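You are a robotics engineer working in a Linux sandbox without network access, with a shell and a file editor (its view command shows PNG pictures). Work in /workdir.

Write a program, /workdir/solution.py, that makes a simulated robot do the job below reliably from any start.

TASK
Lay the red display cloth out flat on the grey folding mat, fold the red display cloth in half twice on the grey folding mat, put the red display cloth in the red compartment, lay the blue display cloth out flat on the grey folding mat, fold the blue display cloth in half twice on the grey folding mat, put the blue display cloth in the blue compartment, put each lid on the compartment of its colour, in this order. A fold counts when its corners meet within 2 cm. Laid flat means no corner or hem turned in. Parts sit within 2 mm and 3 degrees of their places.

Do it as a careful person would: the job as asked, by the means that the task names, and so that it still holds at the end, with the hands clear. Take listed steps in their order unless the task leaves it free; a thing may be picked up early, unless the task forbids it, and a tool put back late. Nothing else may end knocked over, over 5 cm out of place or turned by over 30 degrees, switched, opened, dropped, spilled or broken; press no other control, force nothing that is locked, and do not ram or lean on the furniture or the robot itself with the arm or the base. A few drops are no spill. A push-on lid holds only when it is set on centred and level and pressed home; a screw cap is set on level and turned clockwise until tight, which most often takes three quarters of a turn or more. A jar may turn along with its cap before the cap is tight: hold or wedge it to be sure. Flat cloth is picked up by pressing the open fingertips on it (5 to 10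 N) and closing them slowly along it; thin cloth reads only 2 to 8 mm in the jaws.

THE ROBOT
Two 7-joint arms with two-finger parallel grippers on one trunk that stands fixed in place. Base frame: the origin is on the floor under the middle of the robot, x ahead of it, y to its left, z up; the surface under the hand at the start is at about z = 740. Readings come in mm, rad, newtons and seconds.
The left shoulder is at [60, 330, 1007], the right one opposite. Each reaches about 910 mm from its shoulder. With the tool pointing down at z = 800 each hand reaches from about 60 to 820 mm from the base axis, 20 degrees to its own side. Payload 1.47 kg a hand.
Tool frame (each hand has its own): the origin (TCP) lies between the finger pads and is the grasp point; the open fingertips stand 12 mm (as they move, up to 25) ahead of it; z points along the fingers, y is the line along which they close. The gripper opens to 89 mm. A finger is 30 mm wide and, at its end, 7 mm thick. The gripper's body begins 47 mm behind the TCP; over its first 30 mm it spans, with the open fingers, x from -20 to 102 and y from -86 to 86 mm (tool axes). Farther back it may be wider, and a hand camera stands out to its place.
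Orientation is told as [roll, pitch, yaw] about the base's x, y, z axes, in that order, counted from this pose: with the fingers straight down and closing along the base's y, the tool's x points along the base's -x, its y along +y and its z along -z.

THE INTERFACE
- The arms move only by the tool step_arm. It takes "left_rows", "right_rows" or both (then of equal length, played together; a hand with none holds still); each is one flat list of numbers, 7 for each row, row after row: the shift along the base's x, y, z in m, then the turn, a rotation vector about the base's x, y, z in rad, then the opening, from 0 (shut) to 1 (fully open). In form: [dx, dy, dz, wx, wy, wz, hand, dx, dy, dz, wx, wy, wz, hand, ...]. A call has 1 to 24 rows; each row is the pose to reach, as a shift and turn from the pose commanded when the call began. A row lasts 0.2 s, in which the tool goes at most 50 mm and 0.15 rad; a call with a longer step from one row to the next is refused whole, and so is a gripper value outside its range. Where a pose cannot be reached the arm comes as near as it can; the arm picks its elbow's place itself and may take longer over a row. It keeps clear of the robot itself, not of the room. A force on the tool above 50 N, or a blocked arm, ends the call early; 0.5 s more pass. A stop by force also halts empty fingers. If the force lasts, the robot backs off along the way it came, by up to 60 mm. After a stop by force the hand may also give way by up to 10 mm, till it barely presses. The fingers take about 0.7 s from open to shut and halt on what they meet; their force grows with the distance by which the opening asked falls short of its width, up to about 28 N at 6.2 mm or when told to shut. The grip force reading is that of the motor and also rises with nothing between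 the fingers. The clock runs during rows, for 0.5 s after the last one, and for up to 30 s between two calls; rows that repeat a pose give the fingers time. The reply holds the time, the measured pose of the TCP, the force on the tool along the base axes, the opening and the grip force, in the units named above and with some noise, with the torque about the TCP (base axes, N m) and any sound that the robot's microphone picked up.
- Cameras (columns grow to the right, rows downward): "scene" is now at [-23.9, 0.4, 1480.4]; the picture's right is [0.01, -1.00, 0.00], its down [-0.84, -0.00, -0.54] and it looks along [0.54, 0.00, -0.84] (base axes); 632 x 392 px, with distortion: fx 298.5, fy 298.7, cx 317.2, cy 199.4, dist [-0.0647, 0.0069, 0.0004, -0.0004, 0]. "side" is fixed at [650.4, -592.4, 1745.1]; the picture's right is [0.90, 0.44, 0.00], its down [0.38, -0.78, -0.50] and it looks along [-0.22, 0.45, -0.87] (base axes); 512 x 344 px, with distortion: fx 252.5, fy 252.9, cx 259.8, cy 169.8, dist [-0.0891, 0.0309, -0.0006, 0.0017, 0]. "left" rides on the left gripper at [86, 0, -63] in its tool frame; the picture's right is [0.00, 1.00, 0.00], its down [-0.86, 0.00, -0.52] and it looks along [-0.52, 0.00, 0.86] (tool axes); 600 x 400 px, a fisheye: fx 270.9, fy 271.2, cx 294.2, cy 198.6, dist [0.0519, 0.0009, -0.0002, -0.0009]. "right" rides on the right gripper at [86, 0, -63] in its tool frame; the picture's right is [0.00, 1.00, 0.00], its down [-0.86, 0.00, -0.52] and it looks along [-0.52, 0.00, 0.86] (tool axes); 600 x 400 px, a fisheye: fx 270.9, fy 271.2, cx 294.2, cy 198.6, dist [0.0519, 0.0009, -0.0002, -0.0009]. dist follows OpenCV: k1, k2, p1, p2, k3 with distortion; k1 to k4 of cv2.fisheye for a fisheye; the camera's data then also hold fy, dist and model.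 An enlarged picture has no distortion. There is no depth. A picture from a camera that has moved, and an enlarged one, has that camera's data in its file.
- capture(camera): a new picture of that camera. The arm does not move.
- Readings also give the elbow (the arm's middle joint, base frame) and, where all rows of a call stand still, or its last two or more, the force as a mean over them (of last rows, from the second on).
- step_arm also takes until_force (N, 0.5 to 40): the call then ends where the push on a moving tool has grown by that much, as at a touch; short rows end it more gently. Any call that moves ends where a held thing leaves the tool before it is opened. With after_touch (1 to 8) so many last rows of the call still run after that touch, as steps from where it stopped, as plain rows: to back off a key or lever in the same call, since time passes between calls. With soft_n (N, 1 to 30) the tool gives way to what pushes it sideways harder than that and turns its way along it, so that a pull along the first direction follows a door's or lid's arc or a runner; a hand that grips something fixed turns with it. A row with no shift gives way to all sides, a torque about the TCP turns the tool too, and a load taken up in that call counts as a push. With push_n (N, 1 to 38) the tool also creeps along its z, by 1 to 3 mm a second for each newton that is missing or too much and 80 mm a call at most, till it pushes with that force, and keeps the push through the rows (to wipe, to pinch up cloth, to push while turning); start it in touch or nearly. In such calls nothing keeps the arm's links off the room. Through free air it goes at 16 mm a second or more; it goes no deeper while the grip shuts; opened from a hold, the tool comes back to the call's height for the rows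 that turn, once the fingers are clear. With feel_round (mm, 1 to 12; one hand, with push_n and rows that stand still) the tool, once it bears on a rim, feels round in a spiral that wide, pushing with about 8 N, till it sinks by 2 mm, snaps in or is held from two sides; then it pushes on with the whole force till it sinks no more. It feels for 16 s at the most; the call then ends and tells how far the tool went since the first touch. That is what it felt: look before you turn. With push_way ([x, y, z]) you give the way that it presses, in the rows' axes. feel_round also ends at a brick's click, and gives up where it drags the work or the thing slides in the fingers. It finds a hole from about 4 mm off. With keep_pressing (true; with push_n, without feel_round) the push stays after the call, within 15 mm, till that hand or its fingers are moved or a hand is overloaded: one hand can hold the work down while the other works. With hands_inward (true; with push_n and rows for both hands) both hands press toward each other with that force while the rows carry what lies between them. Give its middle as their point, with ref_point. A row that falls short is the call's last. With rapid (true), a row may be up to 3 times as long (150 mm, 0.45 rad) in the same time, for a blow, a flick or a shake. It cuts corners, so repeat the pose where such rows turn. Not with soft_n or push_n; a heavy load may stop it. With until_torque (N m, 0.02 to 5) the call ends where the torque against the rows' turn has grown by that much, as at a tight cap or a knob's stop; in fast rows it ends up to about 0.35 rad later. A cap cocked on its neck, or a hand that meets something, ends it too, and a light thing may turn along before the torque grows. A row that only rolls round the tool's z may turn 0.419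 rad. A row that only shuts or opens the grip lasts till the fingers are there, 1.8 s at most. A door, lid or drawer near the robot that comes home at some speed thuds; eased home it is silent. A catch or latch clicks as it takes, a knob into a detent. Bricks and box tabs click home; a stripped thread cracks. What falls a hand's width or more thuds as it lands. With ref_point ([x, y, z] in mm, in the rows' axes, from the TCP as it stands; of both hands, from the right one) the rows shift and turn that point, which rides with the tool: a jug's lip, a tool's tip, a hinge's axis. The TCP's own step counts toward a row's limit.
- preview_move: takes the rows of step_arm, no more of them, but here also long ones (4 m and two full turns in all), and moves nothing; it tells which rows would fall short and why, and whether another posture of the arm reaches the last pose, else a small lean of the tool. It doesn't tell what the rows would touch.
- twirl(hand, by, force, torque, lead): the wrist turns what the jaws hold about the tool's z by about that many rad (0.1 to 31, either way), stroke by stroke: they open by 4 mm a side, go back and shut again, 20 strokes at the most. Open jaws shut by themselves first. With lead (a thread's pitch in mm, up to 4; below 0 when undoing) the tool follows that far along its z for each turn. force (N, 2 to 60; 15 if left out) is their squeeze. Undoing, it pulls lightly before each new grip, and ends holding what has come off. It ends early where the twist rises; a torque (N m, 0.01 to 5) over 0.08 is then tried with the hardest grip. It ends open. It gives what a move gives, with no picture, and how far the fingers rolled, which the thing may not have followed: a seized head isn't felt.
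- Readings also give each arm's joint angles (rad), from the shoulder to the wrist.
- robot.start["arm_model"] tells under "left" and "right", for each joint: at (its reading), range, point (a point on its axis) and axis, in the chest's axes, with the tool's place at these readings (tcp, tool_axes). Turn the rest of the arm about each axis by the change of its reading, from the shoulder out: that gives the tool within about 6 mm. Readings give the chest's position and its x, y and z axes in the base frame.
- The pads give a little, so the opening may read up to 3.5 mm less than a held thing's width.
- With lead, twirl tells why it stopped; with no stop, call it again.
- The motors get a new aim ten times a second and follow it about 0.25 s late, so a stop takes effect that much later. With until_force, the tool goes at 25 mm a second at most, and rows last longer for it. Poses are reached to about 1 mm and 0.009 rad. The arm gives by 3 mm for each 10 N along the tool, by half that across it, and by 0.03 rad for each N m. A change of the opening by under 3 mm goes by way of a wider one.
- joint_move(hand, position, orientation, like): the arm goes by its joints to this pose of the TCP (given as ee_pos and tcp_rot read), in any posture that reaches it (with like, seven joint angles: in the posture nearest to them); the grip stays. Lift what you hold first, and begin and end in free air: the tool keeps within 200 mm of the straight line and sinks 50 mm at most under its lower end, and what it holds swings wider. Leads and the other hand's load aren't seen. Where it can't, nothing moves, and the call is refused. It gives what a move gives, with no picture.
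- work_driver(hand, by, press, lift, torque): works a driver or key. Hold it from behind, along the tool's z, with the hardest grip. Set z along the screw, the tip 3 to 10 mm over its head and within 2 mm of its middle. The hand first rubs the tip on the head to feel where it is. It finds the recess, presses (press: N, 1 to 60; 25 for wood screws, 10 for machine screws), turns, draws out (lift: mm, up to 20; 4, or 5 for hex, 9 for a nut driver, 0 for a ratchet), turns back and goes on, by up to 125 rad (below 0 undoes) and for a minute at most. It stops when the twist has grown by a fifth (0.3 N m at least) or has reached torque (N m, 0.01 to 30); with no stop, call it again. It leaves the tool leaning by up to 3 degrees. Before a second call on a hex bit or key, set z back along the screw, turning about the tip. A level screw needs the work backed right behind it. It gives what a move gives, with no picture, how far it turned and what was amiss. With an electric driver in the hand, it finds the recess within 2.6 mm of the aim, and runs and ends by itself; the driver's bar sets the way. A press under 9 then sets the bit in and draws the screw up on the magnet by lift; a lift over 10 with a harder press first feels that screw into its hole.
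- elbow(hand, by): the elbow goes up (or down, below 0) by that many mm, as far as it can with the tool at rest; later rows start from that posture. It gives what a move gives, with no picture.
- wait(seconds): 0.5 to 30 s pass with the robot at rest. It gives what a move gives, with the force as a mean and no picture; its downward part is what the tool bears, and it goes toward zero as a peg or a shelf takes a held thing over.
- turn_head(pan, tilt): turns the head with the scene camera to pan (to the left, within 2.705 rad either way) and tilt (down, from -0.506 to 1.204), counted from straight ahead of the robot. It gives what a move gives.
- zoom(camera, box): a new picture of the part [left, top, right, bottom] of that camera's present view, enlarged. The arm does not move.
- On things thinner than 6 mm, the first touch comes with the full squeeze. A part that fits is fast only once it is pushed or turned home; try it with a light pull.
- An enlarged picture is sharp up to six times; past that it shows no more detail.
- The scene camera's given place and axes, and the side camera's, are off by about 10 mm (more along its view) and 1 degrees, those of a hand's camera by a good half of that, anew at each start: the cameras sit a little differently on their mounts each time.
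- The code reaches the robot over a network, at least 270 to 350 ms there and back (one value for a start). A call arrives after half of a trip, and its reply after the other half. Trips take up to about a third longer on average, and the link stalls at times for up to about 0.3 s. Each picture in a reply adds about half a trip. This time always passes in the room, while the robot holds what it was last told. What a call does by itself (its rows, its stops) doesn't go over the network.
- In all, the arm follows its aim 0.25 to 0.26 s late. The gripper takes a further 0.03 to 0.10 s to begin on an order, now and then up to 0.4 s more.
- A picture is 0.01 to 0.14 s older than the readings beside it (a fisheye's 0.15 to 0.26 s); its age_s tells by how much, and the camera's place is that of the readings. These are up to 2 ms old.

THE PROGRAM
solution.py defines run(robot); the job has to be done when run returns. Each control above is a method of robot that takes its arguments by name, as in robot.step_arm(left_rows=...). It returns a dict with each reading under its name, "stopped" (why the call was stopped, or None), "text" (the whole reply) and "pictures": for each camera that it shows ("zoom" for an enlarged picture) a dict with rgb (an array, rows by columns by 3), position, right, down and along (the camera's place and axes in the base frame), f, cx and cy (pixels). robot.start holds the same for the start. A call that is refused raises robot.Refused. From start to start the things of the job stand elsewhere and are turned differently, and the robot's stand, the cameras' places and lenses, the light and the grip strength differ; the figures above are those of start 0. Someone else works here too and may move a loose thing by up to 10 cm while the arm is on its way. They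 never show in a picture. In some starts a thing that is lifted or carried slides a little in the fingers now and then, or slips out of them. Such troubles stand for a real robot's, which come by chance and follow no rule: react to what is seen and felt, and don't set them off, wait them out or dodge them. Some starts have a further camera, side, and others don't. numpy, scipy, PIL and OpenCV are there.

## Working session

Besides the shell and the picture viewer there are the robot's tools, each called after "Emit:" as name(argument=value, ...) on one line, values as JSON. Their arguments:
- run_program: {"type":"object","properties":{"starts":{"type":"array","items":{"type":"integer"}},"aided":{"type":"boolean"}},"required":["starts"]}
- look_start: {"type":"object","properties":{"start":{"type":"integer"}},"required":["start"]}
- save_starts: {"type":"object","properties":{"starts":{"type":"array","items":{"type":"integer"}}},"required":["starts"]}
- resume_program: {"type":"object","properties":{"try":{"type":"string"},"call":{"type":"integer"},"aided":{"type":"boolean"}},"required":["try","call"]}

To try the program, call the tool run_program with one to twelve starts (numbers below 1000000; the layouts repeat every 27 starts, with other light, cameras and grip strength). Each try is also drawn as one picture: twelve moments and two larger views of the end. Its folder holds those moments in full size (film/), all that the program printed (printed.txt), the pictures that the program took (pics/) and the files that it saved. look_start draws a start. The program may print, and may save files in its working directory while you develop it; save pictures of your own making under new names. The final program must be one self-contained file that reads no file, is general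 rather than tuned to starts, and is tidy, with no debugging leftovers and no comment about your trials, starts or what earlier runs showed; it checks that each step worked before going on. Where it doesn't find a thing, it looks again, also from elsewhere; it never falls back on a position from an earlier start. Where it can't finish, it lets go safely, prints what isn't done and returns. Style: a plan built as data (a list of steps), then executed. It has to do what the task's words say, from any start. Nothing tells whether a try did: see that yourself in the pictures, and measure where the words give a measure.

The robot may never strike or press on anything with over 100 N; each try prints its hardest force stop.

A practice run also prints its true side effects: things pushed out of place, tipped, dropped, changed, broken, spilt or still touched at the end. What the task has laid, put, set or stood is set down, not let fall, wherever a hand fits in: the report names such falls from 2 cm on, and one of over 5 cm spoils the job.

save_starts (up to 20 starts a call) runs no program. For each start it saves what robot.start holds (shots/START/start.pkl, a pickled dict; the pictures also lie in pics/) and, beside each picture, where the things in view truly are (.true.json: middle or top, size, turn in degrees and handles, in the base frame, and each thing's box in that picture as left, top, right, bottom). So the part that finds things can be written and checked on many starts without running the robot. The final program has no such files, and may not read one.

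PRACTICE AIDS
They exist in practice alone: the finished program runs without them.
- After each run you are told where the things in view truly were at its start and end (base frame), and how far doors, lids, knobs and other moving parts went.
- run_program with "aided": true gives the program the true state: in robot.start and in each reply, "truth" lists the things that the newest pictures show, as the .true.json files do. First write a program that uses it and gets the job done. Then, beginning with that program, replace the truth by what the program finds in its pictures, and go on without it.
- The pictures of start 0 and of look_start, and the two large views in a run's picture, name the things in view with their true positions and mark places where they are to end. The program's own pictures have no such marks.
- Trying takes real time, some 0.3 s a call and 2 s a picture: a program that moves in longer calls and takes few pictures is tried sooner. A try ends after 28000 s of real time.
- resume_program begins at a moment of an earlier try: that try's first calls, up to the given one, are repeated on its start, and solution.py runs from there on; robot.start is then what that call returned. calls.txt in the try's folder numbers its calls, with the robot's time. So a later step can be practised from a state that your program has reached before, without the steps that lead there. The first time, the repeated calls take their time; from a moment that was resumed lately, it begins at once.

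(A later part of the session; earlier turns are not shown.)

Emit:
run_program(starts=[57,61,62,63,64,65,67,69,70,72,75,77], aided=true)

```text
start 57: the program ran to its end; ended at 1544 s after 511 calls; force stops 0; side effects: display cloth blue is still touched; picture: runs/063_start57/film.png
truly, at the start (base frame, mm): red display cloth middle [576.0, 318.0, 758.0], its own corners [[615.0, 292.0, 742.0], [563.0, 242.0, 741.0], [526.0, 226.0, 741.0], [557.0, 434.0, 742.0]], 32% lying open; grey folding mat top [640.0, 36.0, 742.0], turned -90.0 degrees; red compartment top [537.0, -247.0, 746.0], turned -90.0 degrees; blue display cloth middle [762.0, 299.0, 765.0], its own corners [[738.0, 319.0, 741.0], [751.0, 379.0, 761.0], [799.0, 397.0, 741.0], [715.0, 245.0, 796.0]], 17% lying open; blue compartment top [713.0, -247.0, 746.0], turned -90.0 degrees; red box lid middle [779.0, -524.0, 756.0], turned -88.0 degrees; blue box lid middle [535.0, -494.0, 756.0], turned -101.0 degrees; cloth box middle [625.0, -247.0, 762.0], turned -90.0 degrees
truly, at the end (base frame, mm): red display cloth middle [539.0, -239.0, 753.0], its own corners [[483.0, -174.0, 747.0], [481.0, -191.0, 755.0], [469.0, -180.0, 757.0], [484.0, -178.0, 760.0]], 26% lying open; grey folding mat top [640.0, 36.0, 742.0], turned -90.0 degrees; red compartment top [537.0, -247.0, 746.0], turned -90.0 degrees; blue display cloth middle [560.0, 36.0, 747.0], its own corners [[491.0, -99.0, 759.0], [493.0, 139.0, 755.0], [687.0, 158.0, 748.0], [656.0, -88.0, 748.0]], 73% lying open; blue compartment top [713.0, -247.0, 746.0], turned -90.0 degrees; red box lid middle [779.0, -524.0, 756.0], turned -88.0 degrees; blue box lid middle [535.0, -494.0, 756.0], turned -101.0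 degrees; cloth box middle [625.0, -247.0, 762.0], turned -90.0 degrees

start 61: the program ran to its end; ended at 1503 s after 556 calls; force stops 0; side effects: none; picture: runs/063_start61/film.png
truly, at the start (base frame, mm): red display cloth middle [454.0, 285.0, 757.0], its own corners [[509.0, 307.0, 748.0], [535.0, 261.0, 749.0], [439.0, 168.0, 742.0], [398.0, 334.0, 750.0]], 28% lying open; grey folding mat top [590.0, -14.0, 742.0], turned -90.0 degrees; red compartment top [487.0, -297.0, 746.0], turned -90.0 degrees; blue display cloth middle [695.0, 297.0, 760.0], its own corners [[644.0, 315.0, 743.0], [667.0, 377.0, 751.0], [770.0, 373.0, 742.0], [736.0, 212.0, 741.0]], 28% lying open; blue compartment top [663.0, -297.0, 746.0], turned -90.0 degrees; red box lid middle [759.0, -505.0, 756.0], turned -95.0 degrees; blue box lid middle [522.0, -520.0, 756.0], turned -79.0 degrees; cloth box middle [575.0, -297.0, 762.0], turned -90.0 degrees
truly, at the end (base frame, mm): red display cloth middle [484.0, -298.0, 751.0], its own corners [[413.0, -245.0, 759.0], [427.0, -243.0, 747.0], [422.0, -246.0, 749.0], [410.0, -247.0, 749.0]], 26% lying open; grey folding mat top [590.0, -14.0, 742.0], turned -90.0 degrees; red compartment top [487.0, -297.0, 746.0], turned -90.0 degrees; blue display cloth middle [668.0, -295.0, 751.0], its own corners [[599.0, -232.0, 751.0], [607.0, -239.0, 764.0], [613.0, -244.0, 748.0], [610.0, -247.0, 749.0]], 28% lying open; blue compartment top [663.0, -297.0, 746.0], turned -90.0 degrees; red box lid middle [486.0, -297.0, 794.0], turned -90.0 degrees; blue box lid middle [662.0, -296.0, 794.0], turned -90.0 degrees; cloth box middle [575.0, -297.0, 762.0], turned -90.0 degrees

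start 62: the program ran to its end; ended at 1589 s after 530 calls; force stops 0; side effects: none; picture: runs/063_start62/film.png
truly, at the start (base frame, mm): red display cloth middle [420.0, 334.0, 761.0], its own corners [[449.0, 319.0, 741.0], [434.0, 247.0, 756.0], [401.0, 236.0, 741.0], [439.0, 408.0, 762.0]], 19% lying open; grey folding mat top [540.0, -14.0, 742.0], turned -90.0 degrees; red compartment top [437.0, -297.0, 746.0], turned -90.0 degrees; blue display cloth middle [668.0, 295.0, 758.0], its own corners [[646.0, 317.0, 741.0], [655.0, 373.0, 747.0], [772.0, 362.0, 741.0], [613.0, 233.0, 745.0]], 24% lying open; blue compartment top [613.0, -297.0, 746.0], turned -90.0 degrees; red box lid middle [806.0, -534.0, 756.0], turned -162.0 degrees; blue box lid middle [564.0, -531.0, 756.0], turned 160.0 degrees
truly, at the end (base frame, mm): red display cloth middle [435.0, -294.0, 751.0], its own corners [[373.0, -233.0, 760.0], [368.0, -243.0, 758.0], [378.0, -240.0, 757.0], [376.0, -232.0, 754.0]], 26% lying open; grey folding mat top [540.0, -14.0, 742.0], turned -90.0 degrees; red compartment top [437.0, -297.0, 746.0], turned -90.0 degrees; blue display cloth middle [542.0, 60.0, 748.0], its own corners [[616.0, 106.0, 756.0], [606.0, 118.0, 752.0], [606.0, 124.0, 744.0], [601.0, 89.0, 756.0]], 28% lying open; blue compartment top [613.0, -297.0, 746.0], turned -90.0 degrees; red box lid middle [806.0, -534.0, 756.0], turned -162.0 degrees; blue box lid middle [564.0, -531.0, 756.0], turned 160.0 degrees; cloth box middle [525.0, -297.0, 762.0], turned -90.0 degrees

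start 63: the program ran to its end; ended at 1553 s after 518 calls; force stops 0; side effects: none; picture: runs/063_start63/film.png
truly, at the start (base frame, mm): red display cloth middle [417.0, 254.0, 755.0], its own corners [[449.0, 237.0, 741.0], [437.0, 177.0, 758.0], [389.0, 124.0, 743.0], [356.0, 360.0, 743.0]], 34% lying open; grey folding mat top [490.0, -14.0, 742.0], turned -90.0 degrees; red compartment top [387.0, -297.0, 746.0], turned -90.0 degrees; blue display cloth middle [643.0, 305.0, 761.0], its own corners [[624.0, 321.0, 742.0], [636.0, 374.0, 752.0], [738.0, 352.0, 741.0], [569.0, 344.0, 741.0]], 22% lying open; blue compartment top [563.0, -297.0, 746.0], turned -90.0 degrees; red box lid middle [639.0, -571.0, 756.0], turned -20.0 degrees; blue box lid middle [406.0, -557.0, 756.0], turned -89.0 degrees; cloth box middle [475.0, -297.0, 762.0], turned -90.0 degrees
truly, at the end (base frame, mm): red display cloth middle [385.0, -296.0, 752.0], its own corners [[317.0, -241.0, 758.0], [322.0, -243.0, 748.0], [324.0, -233.0, 749.0], [336.0, -242.0, 766.0]], 26% lying open; grey folding mat top [490.0, -14.0, 742.0], turned -90.0 degrees; red compartment top [387.0, -297.0, 746.0], turned -90.0 degrees; blue display cloth middle [534.0, 45.0, 748.0], its own corners [[587.0, 96.0, 754.0], [601.0, 97.0, 754.0], [596.0, 95.0, 760.0], [584.0, 109.0, 760.0]], 26% lying open; blue compartment top [563.0, -297.0, 746.0], turned -90.0 degrees; red box lid middle [639.0, -571.0, 756.0], turned -20.0 degrees; blue box lid middle [406.0, -557.0, 756.0], turned -89.0 degrees; cloth box middle [475.0, -297.0, 762.0], turned -90.0 degrees

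start 64: the program ran to its end; ended at 1671 s after 542 calls; force stops 8, the hardest at 68 N; side effects: cloth box is still touched; display cloth red is still touched; picture: runs/063_start64/film.png
truly, at the start (base frame, mm): red display cloth middle [549.0, 368.0, 761.0], its own corners [[581.0, 349.0, 742.0], [617.0, 303.0, 763.0], [580.0, 278.0, 741.0], [485.0, 436.0, 741.0]], 24% lying open; grey folding mat top [640.0, 86.0, 742.0], turned -90.0 degrees; red compartment top [537.0, -197.0, 746.0], turned -90.0 degrees; blue display cloth middle [738.0, 389.0, 758.0], its own corners [[718.0, 401.0, 741.0], [737.0, 468.0, 758.0], [784.0, 467.0, 741.0], [662.0, 401.0, 741.0]], 22% lying open; blue compartment top [713.0, -197.0, 746.0], turned -90.0 degrees; red box lid middle [789.0, -476.0, 756.0], turned 94.0 degrees; blue box lid middle [559.0, -432.0, 756.0], turned -129.0 degrees; cloth box middle [625.0, -197.0, 762.0], turned -90.0 degrees
truly, at the end (base frame, mm): red display cloth middle [586.0, 56.0, 746.0], its own corners [[637.0, -91.0, 741.0], [554.0, 13.0, 744.0], [552.0, 223.0, 755.0], [724.0, 107.0, 754.0]], 78% lying open; grey folding mat top [640.0, 86.0, 742.0], turned -90.0 degrees; red compartment top [560.0, -185.0, 746.0], turned -86.0 degrees; blue display cloth middle [738.0, 389.0, 758.0], its own corners [[718.0, 401.0, 741.0], [737.0, 468.0, 758.0], [784.0, 467.0, 741.0], [662.0, 401.0, 741.0]], 22% lying open; blue compartment top [735.0, -173.0, 746.0], turned -86.0 degrees; red box lid middle [789.0, -476.0, 756.0], turned 94.0 degrees; blue box lid middle [559.0, -432.0, 756.0], turned -129.0 degrees; cloth box middle [647.0, -179.0, 762.0], turned -86.0 degrees

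start 65: the program ran to its end; ended at 1416 s after 510 calls; force stops 0; side effects: none; picture: runs/063_start65/film.png
truly, at the start (base frame, mm): red display cloth middle [580.0, 381.0, 758.0], its own corners [[613.0, 343.0, 741.0], [596.0, 282.0, 759.0], [541.0, 285.0, 750.0], [571.0, 484.0, 741.0]], 28% lying open; grey folding mat top [640.0, 86.0, 742.0], turned -90.0 degrees; red compartment top [537.0, -197.0, 746.0], turned -90.0 degrees; blue display cloth middle [735.0, 377.0, 758.0], its own corners [[705.0, 400.0, 741.0], [723.0, 464.0, 761.0], [770.0, 482.0, 741.0], [707.0, 312.0, 779.0]], 23% lying open; blue compartment top [713.0, -197.0, 746.0], turned -90.0 degrees; red box lid middle [812.0, -427.0, 756.0], turned 150.0 degrees; blue box lid middle [563.0, -413.0, 756.0], turned -87.0 degrees; cloth box middle [625.0, -197.0, 762.0], turned -90.0 degrees
truly, at the end (base frame, mm): red display cloth middle [548.0, -201.0, 752.0], its own corners [[489.0, -132.0, 752.0], [497.0, -132.0, 755.0], [502.0, -135.0, 749.0], [500.0, -137.0, 751.0]], 26% lying open; grey folding mat top [640.0, 86.0, 742.0], turned -90.0 degrees; red compartment top [536.0, -197.0, 746.0], turned -90.0 degrees; blue display cloth middle [714.0, -191.0, 751.0], its own corners [[658.0, -126.0, 761.0], [656.0, -131.0, 747.0], [654.0, -132.0, 748.0], [655.0, -130.0, 748.0]], 26% lying open; blue compartment top [712.0, -197.0, 746.0], turned -90.0 degrees; red box lid middle [535.0, -197.0, 794.0], turned 180.0 degrees; blue box lid middle [711.0, -197.0, 794.0], turned -90.0 degrees; cloth box middle [624.0, -197.0, 762.0], turned -90.0 degrees

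start 67: the program ran to its end; ended at 1644 s after 554 calls; force stops 1, the hardest at 50 N; side effects: display cloth blue is still touched; picture: runs/063_start67/film.png
truly, at the start (base frame, mm): red display cloth middle [338.0, 441.0, 758.0], its own corners [[365.0, 408.0, 742.0], [362.0, 349.0, 763.0], [269.0, 352.0, 741.0], [387.0, 505.0, 770.0]], 25% lying open; grey folding mat top [440.0, 86.0, 742.0], turned -90.0 degrees; red compartment top [337.0, -197.0, 746.0], turned -90.0 degrees; blue display cloth middle [533.0, 361.0, 759.0], its own corners [[490.0, 377.0, 741.0], [500.0, 443.0, 751.0], [633.0, 409.0, 741.0], [497.0, 300.0, 772.0]], 25% lying open; blue compartment top [513.0, -197.0, 746.0], turned -90.0 degrees; red box lid middle [588.0, -450.0, 756.0], turned -158.0 degrees; blue box lid middle [343.0, -453.0, 756.0], turned -101.0 degrees; cloth box middle [425.0, -197.0, 762.0], turned -90.0 degrees
truly, at the end (base frame, mm): red display cloth middle [340.0, -200.0, 752.0], its own corners [[285.0, -149.0, 747.0], [294.0, -137.0, 747.0], [272.0, -138.0, 765.0], [275.0, -139.0, 747.0]], 27% lying open; grey folding mat top [440.0, 86.0, 742.0], turned -90.0 degrees; red compartment top [337.0, -197.0, 746.0], turned -90.0 degrees; blue display cloth middle [514.0, -196.0, 752.0], its own corners [[447.0, -145.0, 749.0], [448.0, -146.0, 750.0], [447.0, -142.0, 755.0], [456.0, -139.0, 753.0]], 22% lying open; blue compartment top [513.0, -197.0, 746.0], turned -90.0 degrees; red box lid middle [588.0, -450.0, 756.0], turned -158.0 degrees; blue box lid middle [343.0, -453.0, 756.0], turned -101.0 degrees; cloth box middle [425.0, -197.0, 762.0], turned -90.0 degrees

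start 69: the program ran to its end; ended at 1183 s after 438 calls; force stops 0; side effects: none; picture: runs/063_start69/film.png
truly, at the start (base frame, mm): red display cloth middle [397.0, 218.0, 761.0], its own corners [[424.0, 198.0, 742.0], [425.0, 138.0, 756.0], [377.0, 118.0, 741.0], [437.0, 291.0, 757.0]], 20% lying open; grey folding mat top [490.0, -114.0, 742.0], turned -90.0 degrees; red compartment top [387.0, -397.0, 746.0], turned -90.0 degrees; blue display cloth middle [642.0, 162.0, 759.0], its own corners [[616.0, 171.0, 741.0], [613.0, 230.0, 754.0], [667.0, 276.0, 741.0], [570.0, 146.0, 741.0]], 22% lying open; blue compartment top [563.0, -397.0, 746.0], turned -90.0 degrees; red box lid middle [649.0, -645.0, 756.0], turned 65.0 degrees; blue box lid middle [428.0, -663.0, 756.0], turned -87.0 degrees; cloth box middle [475.0, -397.0, 762.0], turned -90.0 degrees
truly, at the end (base frame, mm): red display cloth middle [386.0, -390.0, 751.0], its own corners [[323.0, -329.0, 758.0], [327.0, -334.0, 755.0], [326.0, -332.0, 751.0], [331.0, -329.0, 766.0]], 26% lying open; grey folding mat top [490.0, -114.0, 742.0], turned -90.0 degrees; red compartment top [387.0, -396.0, 746.0], turned -90.0 degrees; blue display cloth middle [558.0, -404.0, 751.0], its own corners [[499.0, -343.0, 747.0], [498.0, -347.0, 753.0], [494.0, -344.0, 756.0], [503.0, -338.0, 755.0]], 25% lying open; blue compartment top [563.0, -396.0, 746.0], turned -90.0 degrees; red box lid middle [386.0, -397.0, 794.0], turned 90.0 degrees; blue box lid middle [562.0, -395.0, 794.0], turned -90.0 degrees; cloth box middle [475.0, -396.0, 762.0], turned -90.0 degrees

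start 70: the program ran to its end; ended at 1727 s after 579 calls; force stops 0; side effects: display cloth blue is still touched; picture: runs/063_start70/film.png
truly, at the start (base frame, mm): red display cloth middle [462.0, 241.0, 759.0], its own corners [[509.0, 236.0, 741.0], [540.0, 183.0, 757.0], [453.0, 124.0, 741.0], [427.0, 334.0, 741.0]], 28% lying open; grey folding mat top [590.0, -64.0, 742.0], turned -90.0 degrees; red compartment top [487.0, -347.0, 746.0], turned -90.0 degrees; blue display cloth middle [649.0, 244.0, 758.0], its own corners [[614.0, 265.0, 742.0], [635.0, 327.0, 758.0], [721.0, 331.0, 745.0], [661.0, 171.0, 741.0]], 26% lying open; blue compartment top [663.0, -347.0, 746.0], turned -90.0 degrees; red box lid middle [779.0, -602.0, 756.0], turned 19.0 degrees; blue box lid middle [484.0, -591.0, 756.0], turned -32.0 degrees; cloth box middle [575.0, -347.0, 762.0], turned -90.0 degrees
truly, at the end (base frame, mm): red display cloth middle [488.0, -350.0, 753.0], its own corners [[422.0, -296.0, 762.0], [423.0, -296.0, 759.0], [431.0, -286.0, 754.0], [437.0, -293.0, 747.0]], 25% lying open; grey folding mat top [590.0, -64.0, 742.0], turned -90.0 degrees; red compartment top [487.0, -347.0, 746.0], turned -90.0 degrees; blue display cloth middle [531.0, -58.0, 747.0], its own corners [[419.0, -189.0, 773.0], [658.0, -171.0, 757.0], [655.0, 71.0, 743.0], [417.0, 67.0, 774.0]], 92% lying open; blue compartment top [663.0, -347.0, 746.0], turned -90.0 degrees; red box lid middle [779.0, -602.0, 756.0], turned 19.0 degrees; blue box lid middle [484.0, -591.0, 756.0], turned -32.0 degrees; cloth box middle [575.0, -347.0, 762.0], turned -90.0 degrees

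start 72: the program ran to its end; ended at 1677 s after 570 calls; force stops 0; side effects: display cloth red is still touched; picture: runs/063_start72/film.png
truly, at the start (base frame, mm): red display cloth middle [462.0, 351.0, 759.0], its own corners [[506.0, 355.0, 741.0], [528.0, 284.0, 757.0], [473.0, 246.0, 745.0], [397.0, 425.0, 741.0]], 26% lying open; grey folding mat top [540.0, 86.0, 742.0], turned -90.0 degrees; red compartment top [437.0, -197.0, 746.0], turned -90.0 degrees; blue display cloth middle [688.0, 412.0, 762.0], its own corners [[668.0, 452.0, 743.0], [703.0, 501.0, 751.0], [792.0, 429.0, 746.0], [609.0, 372.0, 741.0]], 24% lying open; blue compartment top [613.0, -197.0, 746.0], turned -90.0 degrees; red box lid middle [737.0, -422.0, 756.0], turned 176.0 degrees; blue box lid middle [501.0, -450.0, 756.0], turned 88.0 degrees; cloth box middle [525.0, -197.0, 762.0], turned -90.0 degrees
truly, at the end (base frame, mm): red display cloth middle [531.0, 79.0, 749.0], its own corners [[582.0, -36.0, 780.0], [595.0, 195.0, 751.0], [587.0, 200.0, 748.0], [577.0, -32.0, 779.0]], 44% lying open; grey folding mat top [540.0, 86.0, 742.0], turned -90.0 degrees; red compartment top [437.0, -197.0, 746.0], turned -90.0 degrees; blue display cloth middle [688.0, 412.0, 762.0], its own corners [[668.0, 452.0, 743.0], [703.0, 501.0, 751.0], [792.0, 429.0, 746.0], [609.0, 372.0, 741.0]], 24% lying open; blue compartment top [613.0, -197.0, 746.0], turned -90.0 degrees; red box lid middle [737.0, -422.0, 756.0], turned 176.0 degrees; blue box lid middle [501.0, -450.0, 756.0], turned 88.0 degrees; cloth box middle [525.0, -197.0, 762.0], turned -90.0 degrees

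start 75: the program ran to its end; ended at 1620 s after 551 calls; force stops 0; side effects: none; picture: runs/063_start75/film.png
truly, at the start (base frame, mm): red display cloth middle [392.0, 355.0, 758.0], its own corners [[424.0, 346.0, 742.0], [423.0, 289.0, 756.0], [372.0, 255.0, 742.0], [464.0, 330.0, 741.0]], 23% lying open; grey folding mat top [490.0, 36.0, 742.0], turned -90.0 degrees; red compartment top [387.0, -247.0, 746.0], turned -90.0 degrees; blue display cloth middle [587.0, 355.0, 760.0], its own corners [[551.0, 379.0, 742.0], [561.0, 431.0, 746.0], [706.0, 412.0, 741.0], [522.0, 333.0, 759.0]], 22% lying open; blue compartment top [563.0, -247.0, 746.0], turned -90.0 degrees; red box lid middle [633.0, -472.0, 756.0], turned 165.0 degrees; blue box lid middle [393.0, -470.0, 756.0], turned -87.0 degrees; cloth box middle [475.0, -247.0, 762.0], turned -90.0 degrees
truly, at the end (base frame, mm): red display cloth middle [406.0, -244.0, 753.0], its own corners [[341.0, -197.0, 764.0], [341.0, -197.0, 762.0], [338.0, -197.0, 755.0], [345.0, -188.0, 750.0]], 25% lying open; grey folding mat top [490.0, 36.0, 742.0], turned -90.0 degrees; red compartment top [387.0, -247.0, 746.0], turned -90.0 degrees; blue display cloth middle [425.0, 39.0, 748.0], its own corners [[385.0, -102.0, 750.0], [391.0, 150.0, 760.0], [378.0, 155.0, 752.0], [544.0, 22.0, 768.0]], 49% lying open; blue compartment top [563.0, -247.0, 746.0], turned -90.0 degrees; red box lid middle [633.0, -472.0, 756.0], turned 165.0 degrees; blue box lid middle [393.0, -470.0, 756.0], turned -87.0 degrees; cloth box middle [475.0, -247.0, 762.0], turned -90.0 degrees

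start 77: the program ran to its end; ended at 1640 s after 602 calls; force stops 0; side effects: none; picture: runs/063_start77/film.png
truly, at the start (base frame, mm): red display cloth middle [488.0, 346.0, 759.0], its own corners [[534.0, 367.0, 743.0], [565.0, 317.0, 757.0], [537.0, 248.0, 742.0], [451.0, 401.0, 753.0]], 24% lying open; grey folding mat top [590.0, 36.0, 742.0], turned -90.0 degrees; red compartment top [487.0, -247.0, 746.0], turned -90.0 degrees; blue display cloth middle [718.0, 358.0, 765.0], its own corners [[712.0, 383.0, 741.0], [752.0, 433.0, 757.0], [788.0, 413.0, 741.0], [647.0, 351.0, 741.0]], 18% lying open; blue compartment top [663.0, -247.0, 746.0], turned -90.0 degrees; red box lid middle [744.0, -499.0, 756.0], turned 115.0 degrees; blue box lid middle [492.0, -483.0, 756.0], turned 121.0 degrees; folded orange t-shirt middle [556.0, -919.0, 770.0], turned -89.0 degrees; folded orange t-shirt middle [562.0, -913.0, 750.0], turned -91.0 degrees
truly, at the end (base frame, mm): red display cloth middle [490.0, -255.0, 752.0], its own corners [[432.0, -195.0, 759.0], [427.0, -197.0, 757.0], [429.0, -205.0, 752.0], [431.0, -192.0, 747.0]], 27% lying open; grey folding mat top [590.0, 36.0, 742.0], turned -90.0 degrees; red compartment top [487.0, -247.0, 746.0], turned -90.0 degrees; blue display cloth middle [659.0, -249.0, 752.0], its own corners [[597.0, -185.0, 756.0], [606.0, -181.0, 752.0], [604.0, -198.0, 762.0], [592.0, -197.0, 755.0]], 26% lying open; blue compartment top [663.0, -247.0, 746.0], turned -90.0 degrees; red box lid middle [488.0, -246.0, 794.0], turned 90.0 degrees; blue box lid middle [663.0, -246.0, 794.0], turned 90.0 degrees; cloth box middle [575.0, -247.0, 762.0], turned -90.0 degrees
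```

```bash
cd /workdir; cat dev/story.py | head -30; S=1 python3 dev/story.py runs/063_* 2>&1 | cut -c1-220 | head -200
```

```text
import os,sys,re,numpy as np
from scipy.spatial.distance import pdist
short={'the cloth is not in the fingers':'miss','the hem has bunched up in the fingers':'BUNCH'}
for d in sys.argv[1:]:
    print(d.split('start')[-1],end=':');order=None;n=0;lay=near=True
    for l in open(d+'/log.txt'):
        if l[0]=='#': n=int(l.split()[0][1:])
        if l.startswith('   CLOTH'):
            sides=l[l.index('sides')+6:l.index('cut')].replace('.','')
            if '[[' in l: last=np.array(eval(l[l.index('[['):]))
        if l.startswith('Done: lay'): order=[np.argmax(last[:,:2]@v) for v in((1,1),(-1,1),(-1,-1),(1,-1))];print('\n  %s%d'%(l.split()[3][0],n),end=' ');lay=False;seen=0
        off=lambda c:'|'.join('%d,%d,%d'%tuple(c[i]-c[0]) for i in(1,2,3))
        if l.startswith('   GAP'):
            _,col,who,z,g,s,c=eval(l[7:]);last=np.array(c);c=last[order]
            if who=='half1': print('R%.0f(%d,%d,%d)'%(g,*c[2]-c[3]),end=' ')
            elif who=='half2': print('L%.0f(%d,%d,%d)'%(g,*c[1]-c[0]),end=' ')
            else:
                if z>745 and near: c=c@[[0,-1,0],[1,0,0],[0,0,1]]
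                seen+=1;print('%s%.0f:%.0f/%.0f'%('B' if z>745 else 'M',g,pdist(c[:,:2]).max(),pdist(c).max())+('[%s]'%off(c) if seen!=2 else ''),end=' ')
        if l.startswith('   VARIANT'): print(''.join(l.split()[2:]),end=' ')
        if l.startswith('   SNAP') and os.environ.get('S'): t=eval(l[8:]);c=np.array(t[3])[order];print('(%d,%d,%d)(%d,%d,%d)'%(*c[2]-c[3],*c[1]-c[0]) if t[0]=='relh' else 'wall[%s]'%off(c@[[0,-1,0],[1,0,0],[0,0,1]]) if t[0]=='wall' else '%s[%s]'%(t[0],off(np.array(t[3])[order]).split('|',1)[1]),end=' ')
        if l.startswith('Trying') and not(lay and 'not in the' in l): t=l[14:].strip()[:-1];print('<%s>'%short.get(t,t[:60]),end=' ')
        if l.startswith('Could'):
            t=l.split(': ',1)[1].strip();lay=True;c=last[order] if order else None
            print('X%d'%n,'' if 'apart' in t else 'half %s R(%d,%d,%d) L(%d,%d,%d)'%(sides,*c[2]-c[3],*c[1]-c[0]) if 'in half' in t else 'four '+sides+off(c) if 'in four' in t else t[:70],end=' ')
        if l.startswith('Done: put'): print('OK',end=' ')
        if re.match(r'(?!TypeError: _gap)\w*Error|Not done: put the blue lid',l): print(l.strip()[:60],end=' ')
    print()
57:
  r114 A R7(10,0,4) L8(0,0,1) str[12,16,4|6,0,14] M23:21/21[1,-1,2|13,16,5|7,0,11] X146  
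  r204 B R3(-1,4,4) L16(14,-6,8) str[3,3,2|11,-10,6] M24:15/16[14,-5,4|3,3,2|11,-10,7] X233  
  r297 A R5(9,-3,1) L10(-1,-6,19) str[-6,12,9|-10,0,10] M17:18/19[2,-3,12|-6,13,6|-10,0,9] M12:18/19 B13:17/19[-4,-1,13|-6,14,10|-17,2,8] OK 
  b395 B R4(1,-3,3) L20(9,-13,12) X408  
61:
  r76 A R7(6,5,2) L15(20,-6,-8) str[20,-3,5|18,-21,16] M32:27/28[20,-7,-4|21,-4,3|19,-19,8] X104  
  r160 B R11(2,7,13) L7(-5,0,13) <BUNCH> str[7,18,10|6,-8,14] M24:22/23[1,2,2|7,18,9|10,-4,13] X198  
  r228 A X241 half [136 256 129 258]  R(18,11,4) L(11,-4,-3) 
  r284 B X297 half [135 255 132 256]  R(22,10,0) L(16,-8,6) 
  r334 A R6(9,5,10) L12(9,-8,6) str[3,4,8|0,-16,16] M22:20/20[11,-7,4|4,4,7|2,-16,11] X362  
  r383 B R5(4,3,8) L5(5,1,5) str[1,15,2|2,11,17] M13:18/18[3,1,1|6,17,0|6,14,9] M4:18/18 B3:18/19[-3,5,2|-4,18,2|-2,15,12] OK <miss> 
  b463 A R4(9,5,9) L4(4,0,1) str[14,3,-1|-4,3,17] M18:20/24[3,0,1|15,-3,-1|-3,5,12] M11:20/24 B6:19/19[-3,3,1|12,15,3|5,7,16] OK OK OK 
62:
  r73 B R12(-9,-5,15) L22(4,-19,9) X87  
  r113 A R6(-2,-2,0) L6(8,-5,10) str[4,5,10|7,-11,8] M16:16/16[9,-4,7|4,5,10|9,-10,8] M16:16/16 B9:14/14[-1,3,6|-11,8,4|-8,-2,3] OK 
  b193 B R7(-2,3,2) L20(15,-7,0) X207  X331 the blue cloth does not come flat. 
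  b338 A R6(-3,0,11) L13(10,-6,-1) str[7,1,-2|4,-22,22] M20:23/31[9,-7,1|6,1,-2|5,-22,19] X366  X486 the blue cloth does not come flat. 
  b507 B R15(12,4,-7) L7(0,-5,10) 
63:
  r104 A R8(2,-4,1) L8(-1,-4,2) str[-2,3,12|-7,-14,20] M13:17/21[0,-5,2|-1,4,11|-5,-13,16] M13:17/21 B12:19/23[-10,2,-1|-8,7,9|-9,-12,17] OK X274 the blue cloth does not come flat. 
  b282 B R8(-2,-6,5) L8(-7,-4,16) str[0,1,9|-8,-24,25] M18:20/28[1,-4,6|1,1,7|-1,-19,21] M16:20/28 B17:23/33[-6,-2,5|-5,2,6|-7,-21,24] X334  
  b383 A X396 half [114 256 129 267]  R(-4,1,2) L(3,-5,0) 
  b417 B R9(-1,-7,1) L22(4,-22,18) X430  
  b496 A R9(-3,-2,0) L9(-5,-3,6) 
64:
  r84 B R3(5,0,8) L16(11,-7,11) str[-5,-1,3|40,-100,0] X112 four [151 172 130 144] 11,-7,10|-6,-1,3|41,-99,0 
  r167 A R8(0,-6,3) L19(15,-8,-2) X181  X227 a move ended early: stopped in row 6 (left hand): the force on the too 
  r267 B R17(19,6,1) L13(4,-6,0) str[10,-8,8|-7,-16,9] M24:15/16[4,-4,0|10,-9,4|-5,-12,9] X296  
  r325 A X338 half [124 262 136 265]  R(-2,-8,0) L(21,-7,0) 
  r359 B R5(4,-3,3) L14(5,-10,13) str[-1,7,7|-9,-12,21] M23:20/27[7,-8,11|-2,9,3|-5,-11,21] X387  
  r465 A X478 half [126 249 136 252]  R(-3,0,2) L(38,-29,-8) <a move ended early: stopped in row 12 (right hand): the forc> 
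65:
  r59 A R8(12,4,12) L14(10,-7,-1) str[7,-2,-3|-7,-12,9] M25:21/22[9,-7,0|11,1,-1|-6,-11,6] X88  
  r146 B R8(5,3,-1) L2(-2,-2,6) str[8,7,8|4,1,9] M8:11/12[1,0,3|8,7,6|9,2,6] M4:11/12 B7:13/13[-3,3,2|2,13,3|2,5,6] OK 
  b232 A R4(8,1,2) L3(3,-3,15) str[17,10,5|10,-3,13] M18:20/20[6,-1,0|17,10,4|11,-4,7] M16:20/20 B34:30/30[-1,1,3|10,10,8|7,-20,12] X285  
  b368 B X382 half [140 252 125 252]  R(32,13,-7) L(-5,-3,8) 
  b408 A R5(-1,7,14) L4(4,-2,-2) str[11,0,-1|12,-5,17] M17:15/20[6,-2,0|11,0,-1|14,-4,13] M9:15/20 B9:7/15[-2,2,1|1,1,1|4,-2,14] OK OK OK 
67:
  r51 A R5(7,2,0) L9(10,-3,13) str[8,-4,15|7,-16,12] M20:17/19[16,-2,8|8,-2,11|9,-14,9] X79  
  r101 B R5(6,-2,4) L16(12,-8,3) str[12,4,9|8,-10,11] M16:15/16[12,-9,0|12,5,5|10,-9,8] M11:15/16 B23:21/22[-4,-5,2|-10,15,9|-8,-5,11] X152  
  r263 A R8(14,6,4) L6(1,-2,4) str[-1,4,14|-7,-8,12] M13:13/14[1,0,2|0,4,12|-6,-8,10] M14:13/14 B18:20/23[-10,5,3|-12,8,15|-19,-7,11] X314  
  r368 B <BUNCH> <BUNCH> R9(3,8,9) L9(-4,6,5) str[-11,16,1|1,14,23] M16:23/25[-4,6,2|-17,16,0|4,17,14] M3:23/25 B5:22/28[-12,9,0|-2,19,0|-1,22,18] OK 
  b465 A R5(0,2,3) L9(13,-4,4) str[8,-4,7|14,-16,9] M21:21/23[13,-4,0|8,-3,7|14,-16,8] X494  
  b515 B R6(2,1,2) L3(0,-1,2) str[9,2,3|8,-4,4] M14:11/11[0,-2,1|10,2,3|10,-3,4] M2:11/11 
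69:
  r109 A R3(2,-1,5) L10(3,-6,12) str[8,-4,14|-7,-23,28] M14:29/33[5,-5,9|8,-4,12|-8,-28,16] M18:29/33 B24:44/46[-3,-5,11|0,-5,15|-23,-38,13] X161  
  r216 B R3(-4,2,6) L3(-3,-3,7) str[8,0,7|12,-7,15] M12:17/21[1,-1,2|8,0,5|15,-7,13] M13:17/21 B15:8/16[-3,0,4|3,3,7|2,-5,15] OK 
  b289 A R6(0,-4,2) L15(-1,-14,11) str[-6,3,7|-2,-15,8] M19:18/19[1,-13,8|-6,3,6|-2,-15,8] X318  
  b351 B R6(-2,2,2) L3(-2,-5,9) str[0,2,9|6,-7,9] M15:11/13[0,-2,6|1,3,9|7,-6,9] M12:11/13 B13:11/11[-4,1,6|-2,5,9|5,-4,8] OK OK OK 
70:
  r79 B R12(7,9,-2) L8(5,5,9) <BUNCH> str[8,5,16|2,9,16] M14:13/18[6,7,4|10,8,13|5,11,11] M4:13/18 B15:15/21[7,6,7|-3,14,12|-3,15,15] OK X253 the blue cloth does not come flat. 
  b326 A X340 half [132 245 130 264]  R(12,-8,2) L(-1,-2,6) X489 the blue cloth does not come flat. 
  b576 B 
72:
  r71 B R2(5,-2,2) L24(19,-11,0) X84  
  r109 A R12(-6,-3,3) L3(-1,-3,2) str[-5,6,7|1,-11,15] M20:18/18[-2,-2,2|-5,6,7|1,-11,11] X138  
  r173 B R4(-2,-2,4) L5(-1,0,2) str[-3,4,4|2,-18,7] M22:22/22[-1,0,2|-2,5,3|4,-16,7] X202  
  r223 A <miss> R11(3,9,12) L18(19,0,2) X245  
  r296 B R5(0,-3,3) L11(5,-9,2) str[11,-3,3|11,-16,8] M14:21/22[6,-7,1|12,-3,2|13,-17,5] M11:21/22 B22:23/24[1,-6,3|2,-4,5|0,-23,8] X347  
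  r434 A R4(2,-1,5) L4(-3,-8,6) str[1,-6,11|-4,-21,16] M20:20/24[-1,-7,5|3,-5,9|-1,-20,14] X462  
  r495 B R8(-1,1,6) L20(1,-12,2) X508  
  r554 A R4(2,3,-1) L4(8,-5,2) 
75:
  r83 A R7(-1,-1,4) L2(-2,-4,1) str[-5,10,7|5,-15,16] M27:26/27[-2,-5,2|-4,9,5|6,-15,12] X111  
  r168 B R7(-4,-4,8) L20(13,-13,11) X181  
  r291 A X304 half [119 257 127 264]  R(-5,1,1) L(1,-3,10) 
  r369 B R8(3,5,-1) L11(7,-5,11) str[9,-7,18|3,-6,14] M15:12/18[10,-4,7|11,-4,14|8,-7,12] M6:12/18 B3:11/17[-9,7,5|-9,4,12|-9,4,14] OK 
  b478 A R5(-2,-1,5) L8(7,-4,10) str[5,2,4|15,-18,6] M30:23/24[10,-4,6|5,3,5|15,-17,7] X507  
  b528 B R21(11,4,1) L6(7,-5,14) X541  
77:
  r98 A R5(1,1,1) L9(-9,3,13) str[-1,10,7|1,1,10] M7:10/12[-5,3,3|-1,10,7|1,2,9] M6:10/12 B7:13/14[-13,2,5|-5,4,10|-3,-1,12] OK 
  b185 B R4(1,7,1) L9(0,-3,7) str[5,-20,16|-2,-23,28] M30:20/31[1,1,6|5,-19,17|3,-19,24] X213  
  b250 A R6(2,1,0) L7(1,3,1) str[2,4,12|5,-9,13] M19:14/17[0,3,2|3,4,10|6,-10,12] X278  
  b299 B R13(5,2,1) L11(14,-4,0) str[26,2,-2|29,-8,7] X327 four [137 136 147 138] 13,-4,-2|25,2,-2|29,-9,1 
  b348 A R15(17,6,-3) L6(10,-4,9) str[8,-10,20|-3,-18,20] M24:19/24[10,-4,8|7,-13,17|-3,-18,15] X377  
  b454 B R8(4,-5,-1) L18(19,-7,3) X467  
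  b508 A R7(-6,0,5) L13(9,-7,6) str[1,1,7|6,-15,17] M15:18/21[9,-6,3|1,1,6|6,-16,12] M15:18/21 B9:21/21[-4,9,4|-16,14,3|-17,2,10] OK OK OK 
```

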